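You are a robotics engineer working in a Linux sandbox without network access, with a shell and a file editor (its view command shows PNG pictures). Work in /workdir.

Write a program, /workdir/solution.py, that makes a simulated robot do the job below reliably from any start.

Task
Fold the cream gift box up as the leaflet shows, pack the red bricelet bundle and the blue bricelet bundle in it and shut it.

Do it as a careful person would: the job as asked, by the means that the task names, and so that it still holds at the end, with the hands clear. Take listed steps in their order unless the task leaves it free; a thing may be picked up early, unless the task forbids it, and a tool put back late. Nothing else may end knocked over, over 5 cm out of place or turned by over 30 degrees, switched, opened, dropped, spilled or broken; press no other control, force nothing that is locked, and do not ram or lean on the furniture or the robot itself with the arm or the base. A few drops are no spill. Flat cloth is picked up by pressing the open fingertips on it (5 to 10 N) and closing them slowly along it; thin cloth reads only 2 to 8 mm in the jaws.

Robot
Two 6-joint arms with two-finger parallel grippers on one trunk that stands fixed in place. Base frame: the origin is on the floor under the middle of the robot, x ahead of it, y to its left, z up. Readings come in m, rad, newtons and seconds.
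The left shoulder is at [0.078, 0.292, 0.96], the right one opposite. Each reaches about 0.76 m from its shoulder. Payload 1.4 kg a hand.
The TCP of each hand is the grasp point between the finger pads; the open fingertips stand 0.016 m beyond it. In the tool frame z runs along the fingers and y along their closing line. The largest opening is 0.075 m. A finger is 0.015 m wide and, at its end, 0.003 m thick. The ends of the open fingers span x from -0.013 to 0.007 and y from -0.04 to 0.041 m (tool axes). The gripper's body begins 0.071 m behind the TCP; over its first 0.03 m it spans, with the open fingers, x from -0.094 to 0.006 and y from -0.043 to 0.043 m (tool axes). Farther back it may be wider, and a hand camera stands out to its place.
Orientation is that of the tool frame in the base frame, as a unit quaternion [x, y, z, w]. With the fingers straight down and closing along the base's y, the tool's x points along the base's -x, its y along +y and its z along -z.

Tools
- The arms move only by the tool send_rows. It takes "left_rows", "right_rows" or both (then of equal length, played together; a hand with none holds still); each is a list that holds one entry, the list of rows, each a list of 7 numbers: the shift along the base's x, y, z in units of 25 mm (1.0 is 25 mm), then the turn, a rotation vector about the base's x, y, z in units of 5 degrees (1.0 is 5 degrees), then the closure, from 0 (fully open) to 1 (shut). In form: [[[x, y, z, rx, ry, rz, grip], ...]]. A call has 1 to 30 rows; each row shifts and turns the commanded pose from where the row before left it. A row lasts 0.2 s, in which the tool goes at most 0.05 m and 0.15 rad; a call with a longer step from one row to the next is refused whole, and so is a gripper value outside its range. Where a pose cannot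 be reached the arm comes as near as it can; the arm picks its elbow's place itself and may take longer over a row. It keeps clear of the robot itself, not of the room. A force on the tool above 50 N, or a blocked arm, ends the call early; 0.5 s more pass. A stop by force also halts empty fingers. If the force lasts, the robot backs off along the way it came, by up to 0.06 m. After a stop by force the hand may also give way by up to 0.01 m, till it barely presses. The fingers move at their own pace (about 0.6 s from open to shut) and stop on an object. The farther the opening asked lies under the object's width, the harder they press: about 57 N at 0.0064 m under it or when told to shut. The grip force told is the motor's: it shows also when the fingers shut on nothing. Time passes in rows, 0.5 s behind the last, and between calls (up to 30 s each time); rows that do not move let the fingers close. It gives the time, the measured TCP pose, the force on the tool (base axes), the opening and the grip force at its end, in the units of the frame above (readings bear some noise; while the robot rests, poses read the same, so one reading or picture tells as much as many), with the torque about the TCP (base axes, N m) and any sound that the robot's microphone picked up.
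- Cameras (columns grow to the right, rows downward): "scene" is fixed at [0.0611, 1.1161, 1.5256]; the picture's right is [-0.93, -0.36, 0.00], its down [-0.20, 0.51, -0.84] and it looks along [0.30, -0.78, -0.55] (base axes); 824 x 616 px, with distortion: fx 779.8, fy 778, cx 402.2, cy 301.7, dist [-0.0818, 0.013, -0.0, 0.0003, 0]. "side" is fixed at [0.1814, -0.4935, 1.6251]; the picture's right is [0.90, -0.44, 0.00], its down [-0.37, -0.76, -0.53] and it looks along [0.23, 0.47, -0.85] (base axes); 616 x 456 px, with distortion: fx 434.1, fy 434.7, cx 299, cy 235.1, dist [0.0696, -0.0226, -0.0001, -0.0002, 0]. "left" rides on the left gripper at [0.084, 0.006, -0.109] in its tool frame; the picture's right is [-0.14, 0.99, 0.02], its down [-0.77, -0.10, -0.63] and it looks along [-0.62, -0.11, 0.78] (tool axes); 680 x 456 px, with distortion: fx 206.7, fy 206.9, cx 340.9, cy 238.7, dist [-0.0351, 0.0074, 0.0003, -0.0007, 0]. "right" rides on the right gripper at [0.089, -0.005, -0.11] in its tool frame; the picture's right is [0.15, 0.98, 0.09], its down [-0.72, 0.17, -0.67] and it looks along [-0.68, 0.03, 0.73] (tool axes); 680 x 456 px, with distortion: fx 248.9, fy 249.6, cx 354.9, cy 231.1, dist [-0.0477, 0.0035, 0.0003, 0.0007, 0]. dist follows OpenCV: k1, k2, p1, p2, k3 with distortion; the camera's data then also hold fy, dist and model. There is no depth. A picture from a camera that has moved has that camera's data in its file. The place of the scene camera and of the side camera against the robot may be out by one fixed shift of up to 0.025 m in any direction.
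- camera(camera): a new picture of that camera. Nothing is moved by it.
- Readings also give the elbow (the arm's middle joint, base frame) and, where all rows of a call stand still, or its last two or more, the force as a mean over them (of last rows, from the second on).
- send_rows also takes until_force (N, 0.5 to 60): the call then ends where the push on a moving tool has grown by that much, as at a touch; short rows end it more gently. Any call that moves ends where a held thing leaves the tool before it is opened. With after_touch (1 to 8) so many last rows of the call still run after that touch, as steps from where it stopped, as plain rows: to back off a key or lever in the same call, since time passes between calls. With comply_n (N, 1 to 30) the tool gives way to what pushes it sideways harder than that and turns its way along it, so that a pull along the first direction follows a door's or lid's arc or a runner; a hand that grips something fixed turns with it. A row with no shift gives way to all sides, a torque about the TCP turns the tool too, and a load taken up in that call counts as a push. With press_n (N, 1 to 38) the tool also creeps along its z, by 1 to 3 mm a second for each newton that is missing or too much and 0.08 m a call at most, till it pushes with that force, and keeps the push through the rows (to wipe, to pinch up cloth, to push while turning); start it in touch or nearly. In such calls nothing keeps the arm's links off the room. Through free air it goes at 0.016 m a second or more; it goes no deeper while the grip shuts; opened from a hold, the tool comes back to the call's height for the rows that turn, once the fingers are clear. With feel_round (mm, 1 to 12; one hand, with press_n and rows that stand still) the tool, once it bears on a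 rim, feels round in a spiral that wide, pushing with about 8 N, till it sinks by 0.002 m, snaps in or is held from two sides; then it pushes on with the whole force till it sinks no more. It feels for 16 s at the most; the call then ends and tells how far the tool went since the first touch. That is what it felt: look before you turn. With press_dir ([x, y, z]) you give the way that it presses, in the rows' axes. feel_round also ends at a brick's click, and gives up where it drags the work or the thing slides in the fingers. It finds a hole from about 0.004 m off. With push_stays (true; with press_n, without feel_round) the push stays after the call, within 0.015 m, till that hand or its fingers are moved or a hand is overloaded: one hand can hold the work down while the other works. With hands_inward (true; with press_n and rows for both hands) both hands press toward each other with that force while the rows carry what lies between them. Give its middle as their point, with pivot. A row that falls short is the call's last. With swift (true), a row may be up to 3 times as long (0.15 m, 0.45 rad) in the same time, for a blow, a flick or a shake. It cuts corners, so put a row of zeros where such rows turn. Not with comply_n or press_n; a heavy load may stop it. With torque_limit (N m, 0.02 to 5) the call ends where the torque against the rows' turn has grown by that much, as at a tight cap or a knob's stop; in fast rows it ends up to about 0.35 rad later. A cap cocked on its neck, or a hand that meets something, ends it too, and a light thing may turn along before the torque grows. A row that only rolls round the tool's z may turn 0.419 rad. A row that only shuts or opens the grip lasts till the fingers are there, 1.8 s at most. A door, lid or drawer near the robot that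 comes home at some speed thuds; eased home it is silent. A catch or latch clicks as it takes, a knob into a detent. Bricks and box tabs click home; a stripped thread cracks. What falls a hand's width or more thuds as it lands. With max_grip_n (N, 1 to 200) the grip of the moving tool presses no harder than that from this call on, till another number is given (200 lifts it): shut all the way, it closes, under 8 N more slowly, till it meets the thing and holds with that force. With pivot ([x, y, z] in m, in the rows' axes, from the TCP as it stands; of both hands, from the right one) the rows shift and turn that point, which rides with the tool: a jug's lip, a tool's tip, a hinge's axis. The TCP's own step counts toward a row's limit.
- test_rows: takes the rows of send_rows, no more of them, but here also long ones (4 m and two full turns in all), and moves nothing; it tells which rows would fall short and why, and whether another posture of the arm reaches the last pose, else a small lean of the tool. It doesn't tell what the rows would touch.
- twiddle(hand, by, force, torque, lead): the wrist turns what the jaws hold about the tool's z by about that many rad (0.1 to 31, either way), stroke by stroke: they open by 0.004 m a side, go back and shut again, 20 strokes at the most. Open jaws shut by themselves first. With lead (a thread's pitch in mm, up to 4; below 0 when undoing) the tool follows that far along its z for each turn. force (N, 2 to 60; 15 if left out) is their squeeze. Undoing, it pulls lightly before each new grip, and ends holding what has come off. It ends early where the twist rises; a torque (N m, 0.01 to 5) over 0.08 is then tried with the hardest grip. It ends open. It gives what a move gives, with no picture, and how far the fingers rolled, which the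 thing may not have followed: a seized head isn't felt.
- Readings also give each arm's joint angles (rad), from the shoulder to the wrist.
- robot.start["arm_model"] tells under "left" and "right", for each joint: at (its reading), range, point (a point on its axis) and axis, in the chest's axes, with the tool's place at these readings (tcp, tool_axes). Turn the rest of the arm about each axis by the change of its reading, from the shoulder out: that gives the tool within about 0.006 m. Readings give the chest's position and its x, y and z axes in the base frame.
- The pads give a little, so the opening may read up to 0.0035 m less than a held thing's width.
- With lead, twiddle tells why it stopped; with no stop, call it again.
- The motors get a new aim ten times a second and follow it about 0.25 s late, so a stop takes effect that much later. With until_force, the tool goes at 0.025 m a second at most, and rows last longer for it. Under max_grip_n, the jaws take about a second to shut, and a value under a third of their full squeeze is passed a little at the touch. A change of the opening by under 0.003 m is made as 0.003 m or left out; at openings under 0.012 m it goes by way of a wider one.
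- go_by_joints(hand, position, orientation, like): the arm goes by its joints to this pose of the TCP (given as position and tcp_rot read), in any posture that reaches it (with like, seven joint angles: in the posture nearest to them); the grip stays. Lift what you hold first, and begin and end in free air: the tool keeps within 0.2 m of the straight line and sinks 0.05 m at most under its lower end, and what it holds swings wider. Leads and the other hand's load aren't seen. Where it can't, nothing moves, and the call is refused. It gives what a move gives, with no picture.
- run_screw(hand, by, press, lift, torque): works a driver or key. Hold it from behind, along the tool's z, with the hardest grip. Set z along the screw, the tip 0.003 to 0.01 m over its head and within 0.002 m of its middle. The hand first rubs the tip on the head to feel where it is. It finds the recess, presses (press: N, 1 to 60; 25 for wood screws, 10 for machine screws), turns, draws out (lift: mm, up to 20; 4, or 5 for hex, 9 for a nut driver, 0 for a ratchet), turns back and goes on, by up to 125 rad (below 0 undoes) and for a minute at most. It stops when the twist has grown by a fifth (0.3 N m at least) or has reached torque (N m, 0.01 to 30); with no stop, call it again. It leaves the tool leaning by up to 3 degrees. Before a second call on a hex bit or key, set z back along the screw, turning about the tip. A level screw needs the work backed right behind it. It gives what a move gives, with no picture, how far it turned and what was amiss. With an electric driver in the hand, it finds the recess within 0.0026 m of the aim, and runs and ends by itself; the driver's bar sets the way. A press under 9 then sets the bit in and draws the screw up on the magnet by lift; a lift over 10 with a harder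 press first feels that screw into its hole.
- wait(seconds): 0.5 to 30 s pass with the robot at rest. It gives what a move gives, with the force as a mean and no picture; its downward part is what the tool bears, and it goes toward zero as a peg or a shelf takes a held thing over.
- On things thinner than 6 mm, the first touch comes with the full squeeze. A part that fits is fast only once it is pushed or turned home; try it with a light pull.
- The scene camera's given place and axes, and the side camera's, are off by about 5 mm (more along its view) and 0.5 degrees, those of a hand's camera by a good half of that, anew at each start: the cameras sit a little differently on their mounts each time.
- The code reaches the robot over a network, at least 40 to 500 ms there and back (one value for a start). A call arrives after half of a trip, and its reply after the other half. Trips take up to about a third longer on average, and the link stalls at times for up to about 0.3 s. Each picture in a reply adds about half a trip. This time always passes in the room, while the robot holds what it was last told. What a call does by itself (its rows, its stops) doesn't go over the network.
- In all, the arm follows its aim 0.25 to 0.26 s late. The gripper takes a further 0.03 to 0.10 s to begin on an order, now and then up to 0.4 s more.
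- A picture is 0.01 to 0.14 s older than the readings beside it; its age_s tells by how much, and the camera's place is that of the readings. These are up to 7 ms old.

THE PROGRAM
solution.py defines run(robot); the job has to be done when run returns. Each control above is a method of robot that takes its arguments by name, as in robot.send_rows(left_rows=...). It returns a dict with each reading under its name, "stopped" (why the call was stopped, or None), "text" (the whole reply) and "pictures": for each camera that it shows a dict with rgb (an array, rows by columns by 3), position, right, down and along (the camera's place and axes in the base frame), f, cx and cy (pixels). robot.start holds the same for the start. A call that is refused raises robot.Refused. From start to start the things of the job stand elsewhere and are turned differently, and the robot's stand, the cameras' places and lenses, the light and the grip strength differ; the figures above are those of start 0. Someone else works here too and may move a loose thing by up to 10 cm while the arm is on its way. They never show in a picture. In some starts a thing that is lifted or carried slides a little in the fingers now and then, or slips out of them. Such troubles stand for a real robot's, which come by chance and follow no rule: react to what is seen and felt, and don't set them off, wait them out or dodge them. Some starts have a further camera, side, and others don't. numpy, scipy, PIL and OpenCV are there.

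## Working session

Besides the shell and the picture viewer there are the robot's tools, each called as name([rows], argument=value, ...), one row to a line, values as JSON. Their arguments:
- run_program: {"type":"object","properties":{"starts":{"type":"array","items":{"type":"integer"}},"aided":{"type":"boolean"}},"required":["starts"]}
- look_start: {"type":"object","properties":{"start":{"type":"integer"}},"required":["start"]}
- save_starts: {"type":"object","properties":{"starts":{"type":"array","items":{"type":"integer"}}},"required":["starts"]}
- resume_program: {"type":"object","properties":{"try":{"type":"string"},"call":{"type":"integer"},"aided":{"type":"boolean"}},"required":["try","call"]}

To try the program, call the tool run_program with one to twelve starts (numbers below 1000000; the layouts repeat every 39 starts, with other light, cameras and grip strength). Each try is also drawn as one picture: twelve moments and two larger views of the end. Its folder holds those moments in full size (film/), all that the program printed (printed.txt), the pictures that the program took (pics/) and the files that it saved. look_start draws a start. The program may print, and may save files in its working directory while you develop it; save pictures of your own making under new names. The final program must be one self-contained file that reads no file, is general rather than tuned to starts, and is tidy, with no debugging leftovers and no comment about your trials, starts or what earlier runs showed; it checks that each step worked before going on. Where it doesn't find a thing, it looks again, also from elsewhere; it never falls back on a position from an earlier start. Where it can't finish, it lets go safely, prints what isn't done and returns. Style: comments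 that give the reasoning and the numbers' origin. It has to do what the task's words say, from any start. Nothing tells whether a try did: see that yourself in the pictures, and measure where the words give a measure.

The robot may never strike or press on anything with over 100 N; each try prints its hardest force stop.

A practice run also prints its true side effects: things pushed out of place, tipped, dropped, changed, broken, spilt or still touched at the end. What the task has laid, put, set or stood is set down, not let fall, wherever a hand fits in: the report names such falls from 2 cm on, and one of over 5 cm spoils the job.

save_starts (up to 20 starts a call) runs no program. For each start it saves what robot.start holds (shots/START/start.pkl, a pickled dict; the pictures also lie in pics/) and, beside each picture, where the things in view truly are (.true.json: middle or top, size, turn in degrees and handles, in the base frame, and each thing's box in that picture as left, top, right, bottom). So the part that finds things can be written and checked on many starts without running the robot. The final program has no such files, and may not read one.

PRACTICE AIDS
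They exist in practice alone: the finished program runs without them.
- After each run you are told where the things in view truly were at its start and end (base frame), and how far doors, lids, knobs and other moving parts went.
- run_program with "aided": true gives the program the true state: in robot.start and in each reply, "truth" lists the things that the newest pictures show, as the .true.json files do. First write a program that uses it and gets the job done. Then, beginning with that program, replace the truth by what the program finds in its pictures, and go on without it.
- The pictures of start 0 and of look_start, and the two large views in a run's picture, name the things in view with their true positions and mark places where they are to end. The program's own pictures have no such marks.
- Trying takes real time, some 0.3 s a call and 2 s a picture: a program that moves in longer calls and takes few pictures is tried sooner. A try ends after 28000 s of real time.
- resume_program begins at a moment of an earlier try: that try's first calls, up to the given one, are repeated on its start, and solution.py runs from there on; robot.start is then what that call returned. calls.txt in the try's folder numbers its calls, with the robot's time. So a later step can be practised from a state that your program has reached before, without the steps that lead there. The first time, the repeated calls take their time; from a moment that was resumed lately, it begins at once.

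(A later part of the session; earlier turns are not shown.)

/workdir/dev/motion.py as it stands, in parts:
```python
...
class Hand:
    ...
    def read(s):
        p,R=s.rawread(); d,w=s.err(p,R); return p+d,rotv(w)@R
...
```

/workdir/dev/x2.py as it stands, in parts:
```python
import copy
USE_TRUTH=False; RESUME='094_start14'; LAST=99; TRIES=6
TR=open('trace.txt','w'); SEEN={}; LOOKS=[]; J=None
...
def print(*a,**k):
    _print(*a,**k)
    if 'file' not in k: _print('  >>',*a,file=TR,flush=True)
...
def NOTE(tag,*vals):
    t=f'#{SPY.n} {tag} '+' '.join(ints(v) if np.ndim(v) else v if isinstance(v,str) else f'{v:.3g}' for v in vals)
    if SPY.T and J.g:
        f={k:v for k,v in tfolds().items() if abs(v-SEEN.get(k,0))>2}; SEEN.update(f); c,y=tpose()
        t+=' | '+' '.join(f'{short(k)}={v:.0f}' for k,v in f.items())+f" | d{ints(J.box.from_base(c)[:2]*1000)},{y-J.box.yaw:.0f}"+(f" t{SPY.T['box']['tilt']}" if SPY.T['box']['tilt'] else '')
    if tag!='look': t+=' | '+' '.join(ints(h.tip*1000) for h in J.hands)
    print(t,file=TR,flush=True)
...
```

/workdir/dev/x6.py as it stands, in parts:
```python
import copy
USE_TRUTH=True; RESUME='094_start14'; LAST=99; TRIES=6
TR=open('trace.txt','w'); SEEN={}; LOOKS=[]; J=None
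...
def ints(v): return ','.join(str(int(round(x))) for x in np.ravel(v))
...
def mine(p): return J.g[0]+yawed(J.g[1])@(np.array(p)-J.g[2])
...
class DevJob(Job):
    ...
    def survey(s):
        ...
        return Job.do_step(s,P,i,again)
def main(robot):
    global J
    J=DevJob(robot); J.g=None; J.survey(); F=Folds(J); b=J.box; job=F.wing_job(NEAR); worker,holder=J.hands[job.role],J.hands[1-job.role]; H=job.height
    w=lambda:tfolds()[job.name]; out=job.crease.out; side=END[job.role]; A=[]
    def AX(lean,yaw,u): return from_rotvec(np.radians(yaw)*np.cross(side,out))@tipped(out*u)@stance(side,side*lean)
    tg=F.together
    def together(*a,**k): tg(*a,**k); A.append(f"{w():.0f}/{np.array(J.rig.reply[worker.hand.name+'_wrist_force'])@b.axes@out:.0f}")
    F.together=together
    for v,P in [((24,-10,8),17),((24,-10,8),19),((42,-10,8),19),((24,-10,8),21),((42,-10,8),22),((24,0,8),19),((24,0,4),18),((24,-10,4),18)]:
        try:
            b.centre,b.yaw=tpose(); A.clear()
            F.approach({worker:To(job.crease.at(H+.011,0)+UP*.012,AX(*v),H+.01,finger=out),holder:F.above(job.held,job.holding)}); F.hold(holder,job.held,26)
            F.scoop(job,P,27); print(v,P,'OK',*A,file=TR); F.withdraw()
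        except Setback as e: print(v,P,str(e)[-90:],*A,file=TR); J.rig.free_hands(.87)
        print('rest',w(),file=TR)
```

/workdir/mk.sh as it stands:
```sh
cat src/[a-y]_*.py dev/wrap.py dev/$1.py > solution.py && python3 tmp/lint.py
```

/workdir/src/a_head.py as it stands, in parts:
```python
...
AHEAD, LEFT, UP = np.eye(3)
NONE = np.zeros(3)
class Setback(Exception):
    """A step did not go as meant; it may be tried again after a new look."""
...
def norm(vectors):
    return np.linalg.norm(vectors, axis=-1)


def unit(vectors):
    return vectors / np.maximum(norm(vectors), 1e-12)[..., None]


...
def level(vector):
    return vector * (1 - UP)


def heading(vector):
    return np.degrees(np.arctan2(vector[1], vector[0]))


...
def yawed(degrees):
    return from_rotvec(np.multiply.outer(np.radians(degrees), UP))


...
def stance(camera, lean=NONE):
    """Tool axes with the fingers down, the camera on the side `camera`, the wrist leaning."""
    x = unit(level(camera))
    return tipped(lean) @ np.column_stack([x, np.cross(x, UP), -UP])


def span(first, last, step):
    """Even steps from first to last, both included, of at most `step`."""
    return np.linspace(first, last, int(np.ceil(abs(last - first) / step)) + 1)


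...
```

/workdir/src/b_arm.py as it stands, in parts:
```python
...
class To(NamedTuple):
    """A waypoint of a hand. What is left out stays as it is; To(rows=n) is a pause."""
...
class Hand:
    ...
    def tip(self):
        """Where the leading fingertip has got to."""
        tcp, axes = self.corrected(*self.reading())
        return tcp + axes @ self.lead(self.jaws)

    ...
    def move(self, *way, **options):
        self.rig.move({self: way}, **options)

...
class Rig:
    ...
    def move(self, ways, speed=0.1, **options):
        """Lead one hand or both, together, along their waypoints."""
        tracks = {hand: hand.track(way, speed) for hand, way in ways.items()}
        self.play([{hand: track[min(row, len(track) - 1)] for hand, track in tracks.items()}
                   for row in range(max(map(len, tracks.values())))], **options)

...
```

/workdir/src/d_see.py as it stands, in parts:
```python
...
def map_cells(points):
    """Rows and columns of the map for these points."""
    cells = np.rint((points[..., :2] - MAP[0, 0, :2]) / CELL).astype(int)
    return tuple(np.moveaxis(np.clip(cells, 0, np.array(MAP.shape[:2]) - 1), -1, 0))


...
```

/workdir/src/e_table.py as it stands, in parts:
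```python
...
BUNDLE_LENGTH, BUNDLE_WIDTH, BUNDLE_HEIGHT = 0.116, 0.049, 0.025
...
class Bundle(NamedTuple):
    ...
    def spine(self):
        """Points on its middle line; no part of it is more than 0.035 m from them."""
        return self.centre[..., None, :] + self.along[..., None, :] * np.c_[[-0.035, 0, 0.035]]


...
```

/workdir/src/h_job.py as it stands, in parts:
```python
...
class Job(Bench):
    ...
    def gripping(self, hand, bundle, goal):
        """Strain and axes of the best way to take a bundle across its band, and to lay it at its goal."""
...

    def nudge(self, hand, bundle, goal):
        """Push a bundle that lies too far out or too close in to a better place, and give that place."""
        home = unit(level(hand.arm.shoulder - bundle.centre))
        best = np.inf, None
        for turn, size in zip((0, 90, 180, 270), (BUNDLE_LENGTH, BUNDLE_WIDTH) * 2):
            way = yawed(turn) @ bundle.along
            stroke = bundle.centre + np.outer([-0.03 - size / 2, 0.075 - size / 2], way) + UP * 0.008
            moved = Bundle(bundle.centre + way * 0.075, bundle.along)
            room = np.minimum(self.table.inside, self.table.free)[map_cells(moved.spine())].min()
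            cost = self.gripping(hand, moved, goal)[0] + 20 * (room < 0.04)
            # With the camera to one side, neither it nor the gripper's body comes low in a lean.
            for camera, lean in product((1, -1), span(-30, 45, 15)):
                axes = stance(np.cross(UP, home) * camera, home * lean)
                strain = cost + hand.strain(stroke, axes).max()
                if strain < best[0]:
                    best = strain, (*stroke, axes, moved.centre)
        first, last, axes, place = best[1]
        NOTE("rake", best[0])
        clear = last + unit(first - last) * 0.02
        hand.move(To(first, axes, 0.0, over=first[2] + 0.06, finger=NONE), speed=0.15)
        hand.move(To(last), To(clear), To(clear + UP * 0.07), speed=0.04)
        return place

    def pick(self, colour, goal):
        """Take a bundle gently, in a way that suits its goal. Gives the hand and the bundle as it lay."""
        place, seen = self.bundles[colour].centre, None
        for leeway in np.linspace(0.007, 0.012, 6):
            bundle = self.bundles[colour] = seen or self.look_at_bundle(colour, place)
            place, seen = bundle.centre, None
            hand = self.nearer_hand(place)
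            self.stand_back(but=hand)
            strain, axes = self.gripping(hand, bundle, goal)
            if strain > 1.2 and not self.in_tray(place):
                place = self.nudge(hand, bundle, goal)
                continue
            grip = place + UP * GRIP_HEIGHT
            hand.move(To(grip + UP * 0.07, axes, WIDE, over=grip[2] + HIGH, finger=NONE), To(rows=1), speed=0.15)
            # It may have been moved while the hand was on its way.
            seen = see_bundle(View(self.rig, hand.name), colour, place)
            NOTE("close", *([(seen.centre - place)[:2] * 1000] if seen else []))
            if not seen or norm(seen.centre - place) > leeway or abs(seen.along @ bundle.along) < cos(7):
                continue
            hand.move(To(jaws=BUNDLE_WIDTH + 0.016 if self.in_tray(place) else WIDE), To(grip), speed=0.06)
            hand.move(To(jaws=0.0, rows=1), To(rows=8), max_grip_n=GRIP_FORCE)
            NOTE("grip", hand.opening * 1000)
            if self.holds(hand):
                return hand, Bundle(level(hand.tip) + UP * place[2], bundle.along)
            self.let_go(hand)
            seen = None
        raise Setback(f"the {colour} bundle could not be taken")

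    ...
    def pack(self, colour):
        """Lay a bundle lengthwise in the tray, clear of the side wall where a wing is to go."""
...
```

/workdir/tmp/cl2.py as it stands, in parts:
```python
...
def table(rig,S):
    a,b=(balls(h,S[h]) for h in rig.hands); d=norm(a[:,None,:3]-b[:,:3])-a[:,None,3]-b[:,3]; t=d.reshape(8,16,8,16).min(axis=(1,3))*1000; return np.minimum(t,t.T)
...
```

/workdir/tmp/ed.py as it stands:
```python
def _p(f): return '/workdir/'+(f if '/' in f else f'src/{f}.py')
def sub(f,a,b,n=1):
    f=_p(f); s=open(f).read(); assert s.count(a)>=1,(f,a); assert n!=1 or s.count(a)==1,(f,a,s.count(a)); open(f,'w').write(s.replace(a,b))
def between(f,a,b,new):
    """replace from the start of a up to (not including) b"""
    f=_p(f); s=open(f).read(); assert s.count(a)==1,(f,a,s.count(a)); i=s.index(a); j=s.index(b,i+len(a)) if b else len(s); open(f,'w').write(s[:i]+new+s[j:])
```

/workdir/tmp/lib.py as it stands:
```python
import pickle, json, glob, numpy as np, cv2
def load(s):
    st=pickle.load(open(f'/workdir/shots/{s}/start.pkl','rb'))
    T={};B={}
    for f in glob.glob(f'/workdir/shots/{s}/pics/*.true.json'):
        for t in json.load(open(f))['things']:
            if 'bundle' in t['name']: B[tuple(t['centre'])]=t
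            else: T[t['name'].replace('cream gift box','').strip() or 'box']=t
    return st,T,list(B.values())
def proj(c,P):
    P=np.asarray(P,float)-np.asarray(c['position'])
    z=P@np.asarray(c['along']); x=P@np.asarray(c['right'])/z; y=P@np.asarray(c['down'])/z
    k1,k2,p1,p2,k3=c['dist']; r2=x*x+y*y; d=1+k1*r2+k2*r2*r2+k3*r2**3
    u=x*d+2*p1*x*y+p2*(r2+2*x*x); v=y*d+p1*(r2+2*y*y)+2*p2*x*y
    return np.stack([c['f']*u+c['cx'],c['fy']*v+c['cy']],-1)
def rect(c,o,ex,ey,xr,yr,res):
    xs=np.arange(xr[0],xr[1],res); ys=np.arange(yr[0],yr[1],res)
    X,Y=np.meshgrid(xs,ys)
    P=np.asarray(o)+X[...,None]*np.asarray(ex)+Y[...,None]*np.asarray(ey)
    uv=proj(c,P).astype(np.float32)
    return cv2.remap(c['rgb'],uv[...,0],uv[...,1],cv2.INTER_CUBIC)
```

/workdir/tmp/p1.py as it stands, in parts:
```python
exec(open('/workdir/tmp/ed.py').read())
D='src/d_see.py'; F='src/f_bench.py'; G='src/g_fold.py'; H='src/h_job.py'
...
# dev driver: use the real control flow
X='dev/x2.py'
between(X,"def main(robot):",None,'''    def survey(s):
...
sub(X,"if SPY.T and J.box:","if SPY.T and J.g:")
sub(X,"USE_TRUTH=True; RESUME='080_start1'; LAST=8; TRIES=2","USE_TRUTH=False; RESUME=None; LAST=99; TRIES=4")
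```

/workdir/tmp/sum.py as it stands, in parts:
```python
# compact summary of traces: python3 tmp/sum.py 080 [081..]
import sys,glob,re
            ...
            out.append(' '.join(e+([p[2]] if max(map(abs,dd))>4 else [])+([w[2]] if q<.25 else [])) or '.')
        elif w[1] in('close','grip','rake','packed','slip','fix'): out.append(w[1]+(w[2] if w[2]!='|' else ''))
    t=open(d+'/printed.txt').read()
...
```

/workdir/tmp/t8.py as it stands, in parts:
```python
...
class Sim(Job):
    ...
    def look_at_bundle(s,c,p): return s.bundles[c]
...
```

```bash
cd /workdir && sed -n '1,34p' runs/098_start14/trace.txt | cut -c1-130; cat > tmp/bu.py <<'E'
# hand and bundle per call: python3 tmp/bu.py run n0 a b hand
exec(open('/workdir/tmp/off.py').read())
np.set_printoptions(precision=2)
L=pickle.load(open(f'/workdir/runs/{sys.argv[1]}/log.pkl','rb')); n0,a,b=map(int,sys.argv[2:5]); h=sys.argv[5]
for n in range(a,b+1):
    r=L[n-n0][2]
    if h+'_position' not in r: continue
    p=np.array(r[h+'_position']); A=Rotation.from_quat(r[h+'_tcp_rot']).as_matrix()
    B=min([t for t in r.get('truth',[]) if 'bundle' in t['name']],key=lambda t:norm(p-t['centre']),default={})
    print(n,(p+A[:,2]*.016).round(3).tolist(),'z',A[:,2],'x',round(heading(A[:,0])),np.delete(r[h+'_joint angles'],2),round(r[h+'_gripper_width']*1e3),B.get('centre'),B.get('yaw'),B.get('tilt'))
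E
python3 tmp/bu.py 098_start14 410 565 590 right
```

```text
== 10 the lid's near wing in #410
#424 scoop 3.1 136 20.7 2.8 | front=90 rim=80 inner=99 back=7 flap=54 nW=90 nFE=90 nBE=93 fW=90 fFE=90 fBE=92 | d3,4,0 t7 | 24,230
  >> the lid's near wing in: the finger has lost the panel's edge
#435 look q0.42 408,-162,1 nG~0 |  | d1,2,-0
#450 scoop 0.86 28.5 24.9 5.2 | nG=20 | d2,4,1 t6 | 22,232,-10 -114,258,16
#465 scoop 0.93 49 41.3 3.6 | nG=47 | d2,4,-0 t6 | 23,228,-14 -108,259,29
#476 pressed 169 0.727 | nG=172 | d2,4,-0 t6 | 26,227,-11 -52,254,4
#485 look q0.44 408,-161,2 nG~102 | nG=99 | d2,3,0
== 11 the lid's far wing in #485
#499 look q0.38 394,-3,2 | back=0 | d1,2,0
#514 scoop 0.796 34.2 25 3.6 | fG=30 | d1,5,0 | -53,221,-12 110,254,15
#528 scoop 0.835 51.3 41.2 2 | fG=54 | d1,5,0 | -59,223,-12 104,252,24
#540 pressed 169 0.718 | fG=172 | d1,5,0 | -61,224,-12 51,254,2
#549 look q0.43 393,2,2 fG~110 nG~102 | nG=97 fG=99 | d1,1,1
== 12 the red bundle packed #549
#554 close 78,-21 |  | d1,1,1 | 235,-271,75 -78,422,216
#554 rake 1.32 |  | d1,1,1 | 235,-271,75 -78,422,216
#583 rake 7.52 |  | d1,1,1 | 240,-284,148 -78,423,216
#587 rake 1.46 |  | d1,1,1 | 180,-245,143 -78,423,216
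#591 rake 4.25 |  | d1,1,1 | 171,-235,145 -78,423,216
#595 rake 4.96 |  | d1,1,1 | 173,-234,144 -78,423,216
  >> the red bundle packed: the red bundle could not be taken
#607 look q0.41 392,4,2 |  | d3,0,1
#610 rake 9.1 |  | d3,0,1 | 237,-275,147 -74,420,216
#614 rake 15.2 |  | d3,0,1 | 299,-228,138 -74,421,216
  >> the red bundle packed: stopped in row 18 (right hand): the arm was blocked (forearm on something outside); the commanded pose
#618 fix step 0.567 |  | d3,0,1 | 402,-297,109 -75,420,215
#619 fix step 11.5 |  | d3,0,1 | 402,-297,109 -75,438,216
#627 look q0.41 392,4,2 |  | d2,-1,1
#630 rake 15.3 |  | d2,-1,1 | 327,-260,155 -74,422,211
  >> the red bundle packed: stopped in row 17 (right hand): the arm was blocked (forearm on something outside); the commanded pose
#634 fix step 0.272 |  | d2,-1,1 | 407,-304,111 -74,422,210
#635 fix step 9.86 |  | d2,-1,1 | 407,-304,111 -75,439,211
#643 look q0.40 392,4,2 |  | d3,0,1
566 [0.308, -0.428, 0.953] z [ 0.06 -0.06 -1.  ] x -179 [-0.39  0.1   1.76  1.2   1.6  -0.41] 75 [0.761, -0.266, 0.75] 60.0 0
568 [0.308, -0.428, 0.953] z [ 0.06 -0.06 -1.  ] x -179 [-0.39  0.1   1.76  1.2   1.6  -0.41] 75 [0.761, -0.266, 0.75] 60.0 0
570 [0.308, -0.428, 0.953] z [ 0.06 -0.06 -1.  ] x -179 [-0.39  0.1   1.76  1.2   1.6  -0.41] 75 [0.761, -0.266, 0.75] 60.0 0
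571 [0.335, -0.494, 0.952] z [ 0.04 -0.09 -1.  ] x 106 [-0.67  0.29  1.52  1.24  1.61  0.63] 75 [0.761, -0.266, 0.75] 60.0 0
573 [0.427, -0.425, 0.96] z [ 0.44 -0.05 -0.9 ] x -178 [-0.34  0.16  1.69  0.84  1.47 -0.33] 75 [0.761, -0.266, 0.75] 60.0 0
575 [0.387, -0.13, 0.959] z [ 0.42  0.11 -0.9 ] x 179 [0.48 0.09 1.78 0.84 1.67 0.45] 75 [0.761, -0.266, 0.75] 60.0 0
577 [0.307, -0.103, 0.956] z [ 0.07  0.14 -0.99] x -89 [ 0.75  0.13  1.71  1.16  1.52 -0.84] 75 [0.761, -0.266, 0.75] 60.0 0
579 [0.311, -0.364, 0.953] z [ 0.07 -0.04 -1.  ] x -134 [-0.09 -0.03  1.9   1.2   1.6  -0.9 ] 75 [0.761, -0.266, 0.75] 60.0 0
581 [0.308, -0.431, 0.951] z [ 0.06 -0.06 -1.  ] x -179 [-0.4   0.1   1.76  1.2   1.61 -0.41] 75 [0.761, -0.266, 0.75] 60.0 0
582 [0.654, -0.268, 0.908] z [ 0.69  0.02 -0.72] x 151 [0.02 0.74 1.21 0.43 1.56 0.39] 75 [0.761, -0.266, 0.75] 60.0 0
584 [0.794, -0.287, 0.791] z [ 0.8   0.02 -0.6 ] x -88 [ 0.09  1.45  0.56  0.22  1.62 -1.55] 0 [0.766, -0.266, 0.75] 60.0 0
585 [0.716, -0.242, 0.841] z [ 0.76  0.02 -0.65] x -88 [ 0.19  0.97  1.25  0.06  1.69 -1.48] 0 [0.76, -0.264, 0.75] 61.0 0
586 [0.592, -0.23, 0.901] z [ 0.66  0.07 -0.74] x -172 [0.14 0.54 1.54 0.34 1.6  0.  ] 75 [0.76, -0.264, 0.75] 61.0 0
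588 [0.774, -0.284, 0.789] z [ 0.78  0.03 -0.63] x -87 [ 0.1   1.31  0.81  0.13  1.61 -1.56] 0 [0.766, -0.263, 0.75] 61.0 0
589 [0.701, -0.232, 0.839] z [ 0.76  0.04 -0.65] x -87 [ 0.21  0.92  1.35  0.02  1.69 -1.47] 0 [0.763, -0.262, 0.75] 61.0 0
590 [0.583, -0.22, 0.902] z [ 0.64  0.08 -0.76] x -171 [0.16 0.53 1.53 0.39 1.6  0.  ] 75 [0.763, -0.262, 0.75] 61.0 0
```

```bash
cd /workdir && python3 tmp/bu.py 098_start14 410 549 565 right | cut -c1-140; python3 - <<'E'
import sys,pickle; sys.path.insert(0,'/workdir/tmp')
import numpy as np
o=[]
for s in range(39):
    B=pickle.load(open(f'/workdir/tmp/lay{s}.pkl','rb'))[5]
    for b in B:
        c=np.array(b['centre'][:2]); v=c-[.06,.3*np.sign(c[1])]; o.append((round(float(np.linalg.norm(v)),2),s,round(float((b['yaw']-np.degrees(np.arctan2(v[1],v[0]))+90)%180-90))))
print(sorted(o)[-24:]); print(sorted(o)[:6])
E
```

```text
550 [0.403, -0.083, 0.883] z [ 0.16  0.16 -0.97] x -158 [0.52 0.49 1.52 0.9  1.51 0.14] 0 [0.663, -0.253, 0.75] 64.0 0
551 [0.577, -0.257, 0.912] z [ 0.61  0.03 -0.79] x -175 [ 0.09  0.51  1.5   0.47  1.6  -0.  ] 75 [0.663, -0.253, 0.75] 64.0 0
553 [0.652, -0.255, 0.829] z [ 0.38  0.35 -0.86] x -116 [ 0.03  1.11  0.72  0.89  1.23 -0.96] 75 [0.713, -0.261, 0.75] 59.0 0
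555 [0.774, -0.301, 0.789] z [ 0.78  0.01 -0.63] x -88 [ 0.07  1.31  0.82  0.12  1.62 -1.55] 0 [0.765, -0.268, 0.75] 61.0 0
556 [0.699, -0.253, 0.843] z [ 0.76  0.02 -0.64] x -88 [ 0.18  0.9   1.4  -0.01  1.69 -1.48] 0 [0.761, -0.266, 0.75] 60.0 0
557 [0.584, -0.239, 0.905] z [ 0.64  0.05 -0.77] x -173 [0.12 0.53 1.51 0.41 1.59 0.01] 75 [0.761, -0.266, 0.75] 60.0 0
559 [0.308, -0.428, 0.953] z [ 0.06 -0.06 -1.  ] x -179 [-0.39  0.1   1.76  1.2   1.6  -0.41] 75 [0.761, -0.266, 0.75] 60.0 0
560 [0.308, -0.428, 0.953] z [ 0.06 -0.06 -1.  ] x -179 [-0.39  0.1   1.76  1.2   1.6  -0.41] 75 [0.761, -0.266, 0.75] 60.0 0
562 [0.308, -0.428, 0.953] z [ 0.06 -0.06 -1.  ] x -179 [-0.39  0.1   1.76  1.2   1.6  -0.41] 75 [0.761, -0.266, 0.75] 60.0 0
564 [0.308, -0.428, 0.953] z [ 0.06 -0.06 -1.  ] x -179 [-0.39  0.1   1.76  1.2   1.6  -0.41] 75 [0.761, -0.266, 0.75] 60.0 0
[(0.46, 2, 1), (0.46, 23, -75), (0.46, 24, 37), (0.46, 28, -27), (0.46, 32, -4), (0.46, 36, 31), (0.47, 1, 88), (0.47, 15, 64), (0.47, 20, 89), (0.47, 25, -10), (0.48, 34, 44), (0.5, 5, 56), (0.5, 9, 76), (0.51, 0, -19), (0.51, 24, 76), (0.52, 4, 26), (0.52, 26, -7), (0.54, 6, 9), (0.57, 10, 15), (0.57, 34, -19), (0.58, 20, 42), (0.6, 12, 21), (0.6, 14, 60), (0.62, 37, -59)]
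[(0.22, 8, -65), (0.24, 7, -62), (0.24, 30, 24), (0.25, 6, -44), (0.27, 30, -1), (0.28, 13, 44)]
```

```bash
cd /workdir && sed -n 1,12p src/e_table.py; grep -E "^ *(55[6-9]|14[6-9])\b" runs/098_start14/calls.txt | cut -c1-100; python3 - <<'E'
s=open('/workdir/dev/x5.py').read().replace("094_start14","098_start14")
s=s[:s.index('def main(robot)')]+'''def main(robot):
    global J
    J=DevJob(robot); J.g=None; J.survey(); h=J.rig.hands[1]
    def bt():
        t=min(SPY.B,key=lambda t:t['centre'][1]); return Bundle(mine([*t['centre'][:2],J.g[2][2]]),yawed(t['yaw']+J.g[1])@AHEAD)
    def rep(t): b=bt(); print(t,ints(b.centre*1000),round(heading(b.along)),'tip',ints((h.tip-b.centre)*1000),ints(J.rig.reply['right_wrist_force']),file=TR,flush=True)
    J.nudge=lambda *a:1/0
    try: J.pack('red')
    except ZeroDivisionError: pass
    h.move(To(rows=10))
    for f,d in ((3,.03),(4.5,.03),(4.5,.06),(3,.06)):
        b=bt(); home=level(h.arm.shoulder-b.centre); u=unit(home); lean=np.interp(norm(home),[.45,.6,.74],[0,25,62])
        top=b.centre+UP*BUNDLE_HEIGHT+b.along*(b.along@u)*.03; A=stance(np.cross(UP,u),u*lean)
        h.move(To(top+UP*.015,A,0.,over=top[2]+.04,finger=NONE),speed=.15); rep('over')
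        h.move(To(top,rows=4),To(push=-UP*f),To(rows=2)); rep('on')
        for k in (1,2,3): h.move(To(top+u*d*k/3,push=u*2-UP*f,rows=5)); rep('drag')
        h.move(To(h.tip,push=NONE,rows=3),To(h.tip+UP*.05)); rep('up')
'''
open('/workdir/dev/x6.py','w').write(s)
E
sh mk.sh x6 | grep -v attr
```

```text
# --------------------------------------------------------------------------------------
# The table and the bundles
# --------------------------------------------------------------------------------------

BUNDLE_LENGTH, BUNDLE_WIDTH, BUNDLE_HEIGHT = 0.116, 0.049, 0.025
GRIP_HEIGHT = 0.004  # of the fingertips over the bundle's underside
GRIP_FORCE = 5.0     # soft food is dented from about 7 N


class Bundle(NamedTuple):
    centre: np.ndarray  # under its middle, on what it lies on
    along: np.ndarray
146 319.2 s send_rows
147 322.2 s send_rows
148 326.9 s send_rows
149 330.7 s send_rows
556 1156.6 s send_rows
557 1160.6 s send_rows
558 1160.7 s camera
559 1164.0 s send_rows
```

resume_program(try="098_start14", call=549, aided=true)

```text
start 14: the program ran to its end; ended at 1193 s after 30 calls; force stops 0; side effects: none; picture: runs/099_start14/film.png
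truly, at the start (base frame, m): cream gift box middle [0.478, 0.112, 0.739], turned 14.0 degrees; bricelet bundle middle [0.663, -0.253, 0.75], turned 64.0 degrees; cream gift box inside top [0.478, 0.114, 0.74], turned 14.0 degrees; bricelet bundle middle [0.36, 0.529, 0.75], turned -3.0 degrees; cream gift box lid flap middle [0.397, 0.437, 0.739], turned to 0.0 degrees (shut 90.0, open 0.0); cream gift box left lid wing middle [0.324, 0.312, 0.739], turned to 0.0 degrees (shut 90.0, open 0.0); cream gift box lid middle [0.423, 0.333, 0.739], turned to 0.0 degrees (shut 90.0, open 0.0); cream gift box right lid wing middle [0.521, 0.361, 0.739], turned to 0.0 degrees (shut 90.0, open 0.0); cream gift box left back ear middle [0.342, 0.198, 0.739], turned to 0.0 degrees (shut 90.0, open 0.0)
truly, at the end (base frame, m): cream gift box middle [0.406, 0.003, 0.739], turned 3.0 degrees; bricelet bundle middle [0.759, -0.269, 0.75], turned 57.0 degrees; cream gift box inside top [0.406, 0.005, 0.74], turned 3.0 degrees; bricelet bundle middle [0.36, 0.529, 0.75], turned -3.0 degrees; cream gift box lid flap middle [0.391, 0.329, 0.756], turned to 53.2 degrees (shut 90.0, open 0.0); cream gift box left lid wing middle [0.317, 0.231, 0.759], turned to 96.9 degrees (shut 90.0, open 0.0); cream gift box lid middle [0.396, 0.231, 0.739], turned to -0.6 degrees (shut 90.0, open 0.0); cream gift box front wall middle [0.41, -0.088, 0.765], turned to 89.5 degrees (shut 90.0, open 0.0); cream gift box wall top middle [0.41, -0.084, 0.791], turned to 80.4 degrees (shut 90.0, open 0.0); cream gift box inner wall middle [0.409, -0.08, 0.766], turned to 98.6 degrees (shut 90.0, open 0.0); cream gift box right lid wing middle [0.474, 0.238, 0.759], turned to 99.3 degrees (shut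 90.0, open 0.0); cream gift box right side middle [0.491, 0.007, 0.765], turned to 90.3 degrees (shut 90.0, open 0.0); cream gift box left front ear middle [0.355, -0.087, 0.765], turned to 89.6 degrees (shut 90.0, open 0.0); apple middle [1.007, -0.367, 0.768], turned -100.0 degrees; cream gift box back wall middle [0.401, 0.12, 0.739], turned to 0.5 degrees (shut 90.0, open 0.0); cream gift box left back ear middle [0.345, 0.087, 0.765], turned to 92.7 degrees (shut 90.0, open 0.0)
truly, parts that move: cream gift box lid flap turns from 90 (shut) to 0 (open) degrees: 0 at the start, 0 to 53.6 on the way, 53.2 at the end; cream gift box left lid wing turns from 90 (shut) to 0 (open) degrees: 0 at the start, 0 to 172 on the way, 96.9 at the end; cream gift box lid turns from 90 (shut) to 0 (open) degrees: 0 at the start, -1.3 to 0 on the way, -0.6 at the end; cream gift box right lid wing turns from 90 (shut) to 0 (open) degrees: 0 at the start, 0 to 172 on the way, 99.3 at the end; cream gift box left back ear turns from 90 (shut) to 0 (open) degrees: 0 at the start, 0 to 92.9 on the way, 92.7 at the end; cream gift box wall top turns from 90 (shut) to 0 (open) degrees: 80.4 at the start, 80.4 to 80.4 on the way, 80.4 at the end; cream gift box inner wall turns from 90 (shut) to 0 (open) degrees: 98.7 at the start, 98.6 to 98.7 on the way, 98.6 at the end; cream gift box front wall turns from 90 (shut) to 0 (open) degrees: 89.5 at the start, 89.5 to 89.5 on the way, 89.5 at the end
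```

```bash
cd /workdir && cut -c1-130 runs/099_start14/trace.txt; grep -h " close " runs/0[789]*/trace.txt | awk '{print $3}' | awk -F, '($1*$1+$2*$2)>200 || $1=="|"' | tr '\n' ' '; grep -l -E " close (-?[0-9]{2,},|-?[0-9]+,-?[0-9]{2,}| )" runs/0[789]*/trace.txt | tr '\n' ' '
```

```text
#554 close 70,-20 | front=90 rim=80 inner=99 flap=53 nW=90 nFE=90 nBE=93 nG=97 fW=90 fFE=90 fBE=92 fG=99 | d1,1,1 | 237,-271,82 -7
over 746,-268,739 57 tip -14,-15,39 1,0,2
on 746,-268,739 57 tip -17,-15,18 -5,-1,5
drag 746,-268,739 57 tip -27,-16,18 7,1,2
drag 746,-268,739 57 tip -38,-16,18 6,1,1
drag 747,-268,739 57 tip -64,-18,-5 6,1,0
up 747,-268,739 57 tip -69,-18,41 2,1,-1
over 747,-268,739 57 tip -15,-17,37 -6,-1,2
on 747,-268,739 57 tip -15,-16,18 -3,-1,6
drag 747,-268,739 57 tip -27,-16,17 8,1,2
drag 747,-268,739 57 tip -38,-15,17 6,0,4
drag 747,-268,739 57 tip -63,-18,-7 5,2,3
up 747,-268,739 57 tip -67,-18,42 6,1,-3
over 747,-268,739 57 tip -14,-17,40 -4,0,4
on 747,-268,739 57 tip -16,-16,17 -3,0,5
drag 747,-268,739 57 tip -38,-16,17 7,0,3
drag 747,-269,739 57 tip -73,-18,-6 7,2,0
drag 747,-269,739 57 tip -93,-18,-6 7,0,0
up 747,-269,739 57 tip -97,-19,43 6,0,-4
over 747,-269,739 57 tip -13,-19,40 2,1,0
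on 747,-269,739 57 tip -15,-17,18 -11,-2,5
drag 746,-269,739 57 tip -37,-17,18 5,0,2
drag 746,-269,739 57 tip -70,-20,-5 7,1,-2
drag 746,-269,739 57 tip -92,-21,-4 8,1,-3
up 746,-269,739 57 tip -97,-22,45 4,1,-3
-57,16 -15,5 78,-21 70,-20 runs/090_start19/trace.txt runs/092_start37/trace.txt runs/098_start14/trace.txt runs/099_start14/trace.txt 
```

```bash
cd /workdir && python3 - <<'E'
exec(open('/workdir/tmp/ed.py').read())
between('h_job','''    def nudge(''','''    def pick(''','''    def nudge(self, hand, bundle, goal):
        """Push a bundle that lies too far out or too close in to a better place, and give that place."""
        home = unit(level(hand.arm.shoulder - bundle.centre))
        best = np.inf, None
        for turn, size in zip((0, 90, 180, 270), (BUNDLE_LENGTH, BUNDLE_WIDTH) * 2):
            way = yawed(turn) @ bundle.along
            stroke = bundle.centre + np.outer([-0.025 - size / 2, 0.075 - size / 2], way) + UP * 0.008
            moved = Bundle(bundle.centre + way * 0.075, bundle.along)
            room = np.minimum(self.table.inside, self.table.free)[map_cells(moved.spine())].min()
            cost = 3 * self.gripping(hand, moved, goal)[0] + 20 * (room < 0.04)
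            # With the camera to one side, neither it nor the gripper's body comes low in a lean.
            for camera, lean in product((1, -1), span(-30, 60, 10)):
                axes = stance(np.cross(UP, home) * camera, home * lean)
                strain = hand.strain(stroke, axes).max() + (lean / 70)**2
                if strain < 2.5 and cost + strain < best[0]:
                    best = cost + strain, (*stroke, way, axes, moved.centre)
        if not best[1]:
            raise Setback("the bundle is out of reach")
        first, last, way, axes, place = best[1]
        # From far off the bundle is not seen exactly: a finger that lands on it tries farther back.
        for back in (0, 0.015, 0.03):
            if not back or hand.tip[2] > first[2] + 0.006:
                hand.move(To(first - way * back + UP * 0.03, axes, 0.0, over=first[2] + 0.06, finger=NONE), speed=0.15)
                hand.move(To(first - way * back), speed=0.03)
                NOTE("rake", best[0], (hand.tip - first) * 1000)
        hand.move(To(last), To(last - way * 0.02), To(last - way * 0.02 + UP * 0.07), speed=0.04)
        return place

''')
sub('dev/x2.py',"RESUME='094_start14'","RESUME='098_start14'")
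E
sh mk.sh x2 | grep -v attr
```

```text
(no output)
```

resume_program(try="098_start14", call=549, aided=true)

```text
start 14: the program ran to its end; ended at 1475 s after 157 calls; force stops 0; side effects: none; picture: runs/100_start14/film.png
truly, at the start (base frame, m): cream gift box middle [0.478, 0.112, 0.739], turned 14.0 degrees; bricelet bundle middle [0.663, -0.253, 0.75], turned 64.0 degrees; cream gift box inside top [0.478, 0.114, 0.74], turned 14.0 degrees; bricelet bundle middle [0.36, 0.529, 0.75], turned -3.0 degrees; cream gift box lid flap middle [0.397, 0.437, 0.739], turned to 0.0 degrees (shut 90.0, open 0.0); cream gift box left lid wing middle [0.324, 0.312, 0.739], turned to 0.0 degrees (shut 90.0, open 0.0); cream gift box lid middle [0.423, 0.333, 0.739], turned to 0.0 degrees (shut 90.0, open 0.0); cream gift box right lid wing middle [0.521, 0.361, 0.739], turned to 0.0 degrees (shut 90.0, open 0.0); cream gift box left back ear middle [0.342, 0.198, 0.739], turned to 0.0 degrees (shut 90.0, open 0.0)
truly, at the end (base frame, m): cream gift box wall top middle [0.412, -0.085, 0.791], turned to 80.7 degrees (shut 90.0, open 0.0); cream gift box back wall middle [0.405, 0.094, 0.765], turned to 87.6 degrees (shut 90.0, open 0.0); cream gift box front wall middle [0.412, -0.088, 0.765], turned to 89.5 degrees (shut 90.0, open 0.0); cream gift box inner wall middle [0.412, -0.081, 0.766], turned to 98.4 degrees (shut 90.0, open 0.0); cream gift box lid flap middle [0.412, -0.076, 0.767], turned to 86.6 degrees (shut 90.0, open 0.0)
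truly, parts that move: cream gift box lid flap turns from 90 (shut) to 0 (open) degrees: 0 at the start, 0 to 105.8 on the way, 86.6 at the end; cream gift box left lid wing turns from 90 (shut) to 0 (open) degrees: 0 at the start, 0 to 96.9 on the way, 96.9 at the end; cream gift box lid turns from 90 (shut) to 0 (open) degrees: 0 at the start, -1.1 to 93.2 on the way, 93.2 at the end; cream gift box right lid wing turns from 90 (shut) to 0 (open) degrees: 0 at the start, 0 to 99.3 on the way, 98.6 at the end; cream gift box left back ear turns from 90 (shut) to 0 (open) degrees: 0 at the start, 0 to 92.7 on the way, 89.5 at the end; cream gift box wall top turns from 90 (shut) to 0 (open) degrees: 80.4 at the start, 80.4 to 80.7 on the way, 80.7 at the end; cream gift box inner wall turns from 90 (shut) to 0 (open) degrees: 98.6 at the start, 98.4 to 100 on the way, 98.4 at the end; cream gift box front wall turns from 90 (shut) to 0 (open) degrees: 89.5 at the start, 89.5 to 90.5 on the way, 89.5 at the end
the red bundle packed: the red bundle could not be taken
ALL DONE
```

```bash
cd /workdir && sed -n '1,/== 13/p' runs/100_start14/trace.txt | cut -d'|' -f1 | tr '\n' ';'; python3 tmp/bu.py 100_start14 549 553 630 right | awk '{k=$(NF-4)" "$(NF-3); if(k!=p) print; p=k}' | cut -c1-140
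```

```text
== 12 the red bundle packed #549;#554 close 22,-12 ;#556 rake 1.18 -5,1,-2 ;#586 rake 10.2 5,-3,14 ;#588 rake 10.2 14,-12,13 ;#590 rake 10.2 27,-21,10 ;#595 close 24,-12 ;#597 rake 1.59 -7,1,-4 ;#602 close 14,-8 ;  >> the red bundle packed: the red bundle could not be taken;#612 look q0.43 392,3,2 ;#617 close 15,-8 ;#619 close -2,-1 ;#621 grip 48.5 ;#623 above 48.5 ;#624 down 48.6 ;#629 packed -3,4 3.36 ;#636 look q0.42 392,4,2 ;== 13 the blue bundle packed #636;553 [0.657, -0.255, 0.84] z [ 0.39  0.34 -0.85] x -115 [ 0.03  1.12  0.67  0.92  1.23 -0.96] 75 [0.663, -0.253, 0.75] 64.0 0
555 [0.719, -0.283, 0.805] z [ 0.58  0.01 -0.82] x -87 [ 0.11  1.18  0.82  0.53  1.62 -1.54] 0 [0.759, -0.268, 0.75] 58.0 0
586 [0.786, -0.289, 0.791] z [ 0.83  0.02 -0.56] x -88 [ 0.09  1.34  0.83 -0.01  1.62 -1.56] 0 [0.76, -0.268, 0.75] 58.0 0
589 [0.804, -0.305, 0.813] z [ 0.84  0.02 -0.54] x -88 [ 0.06  1.41  0.6   0.13  1.6  -1.58] 0 [0.759, -0.267, 0.75] 58.0 0
590 [0.808, -0.307, 0.787] z [ 0.86  0.02 -0.51] x -88 [ 0.06  1.49  0.58  0.04  1.59 -1.58] 0 [0.76, -0.268, 0.75] 58.0 0
591 [0.711, -0.242, 0.841] z [ 0.81  0.03 -0.58] x -88 [ 0.19  0.93  1.4  -0.14  1.7  -1.48] 0 [0.675, -0.217, 0.75] 55.0 0
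598 [0.659, -0.207, 0.839] z [ 0.7   0.07 -0.71] x -84 [ 0.26  0.81  1.5   0.07  1.69 -1.46] 0 [0.612, -0.172, 0.75] 55.0 0
621 [0.618, -0.176, 0.752] z [ 0.34  0.37 -0.86] x -123 [ 0.17  1.09  1.05  0.56  1.26 -0.73] 48 [0.611, -0.171, 0.75] 55.0 0
622 [0.432, 0.023, 0.817] z [ 0.05  0.49 -0.87] x -86 [ 0.65  0.7   1.49  0.57  1.19 -0.91] 48 [0.434, 0.011, 0.814] 92.0 0
623 [0.438, 0.028, 0.821] z [ 0.05  0.5  -0.87] x -85 [ 0.65  0.72  1.45  0.59  1.19 -0.91] 48 [0.441, 0.016, 0.82] 92.0 1
624 [0.435, 0.027, 0.753] z [ 0.04  0.49 -0.87] x -86 [ 0.65  0.84  1.53  0.41  1.19 -0.91] 49 [0.438, 0.014, 0.753] 92.0 0
```

```bash
cd /workdir && python3 - <<'E'
exec(open('/workdir/tmp/ed.py').read())
sub('h_job','place = self.nudge(hand, bundle, goal)','place = self.nudge(hand, self.look_at_bundle(colour, place), goal)')
sub('dev/x2.py',"RESUME='098_start14'","RESUME=None")
sub('tmp/sum.py',"'slip','fix')","'slip','fix','rim')")
E
sh mk.sh x2 | grep -v attr
```

```text
(no output)
```

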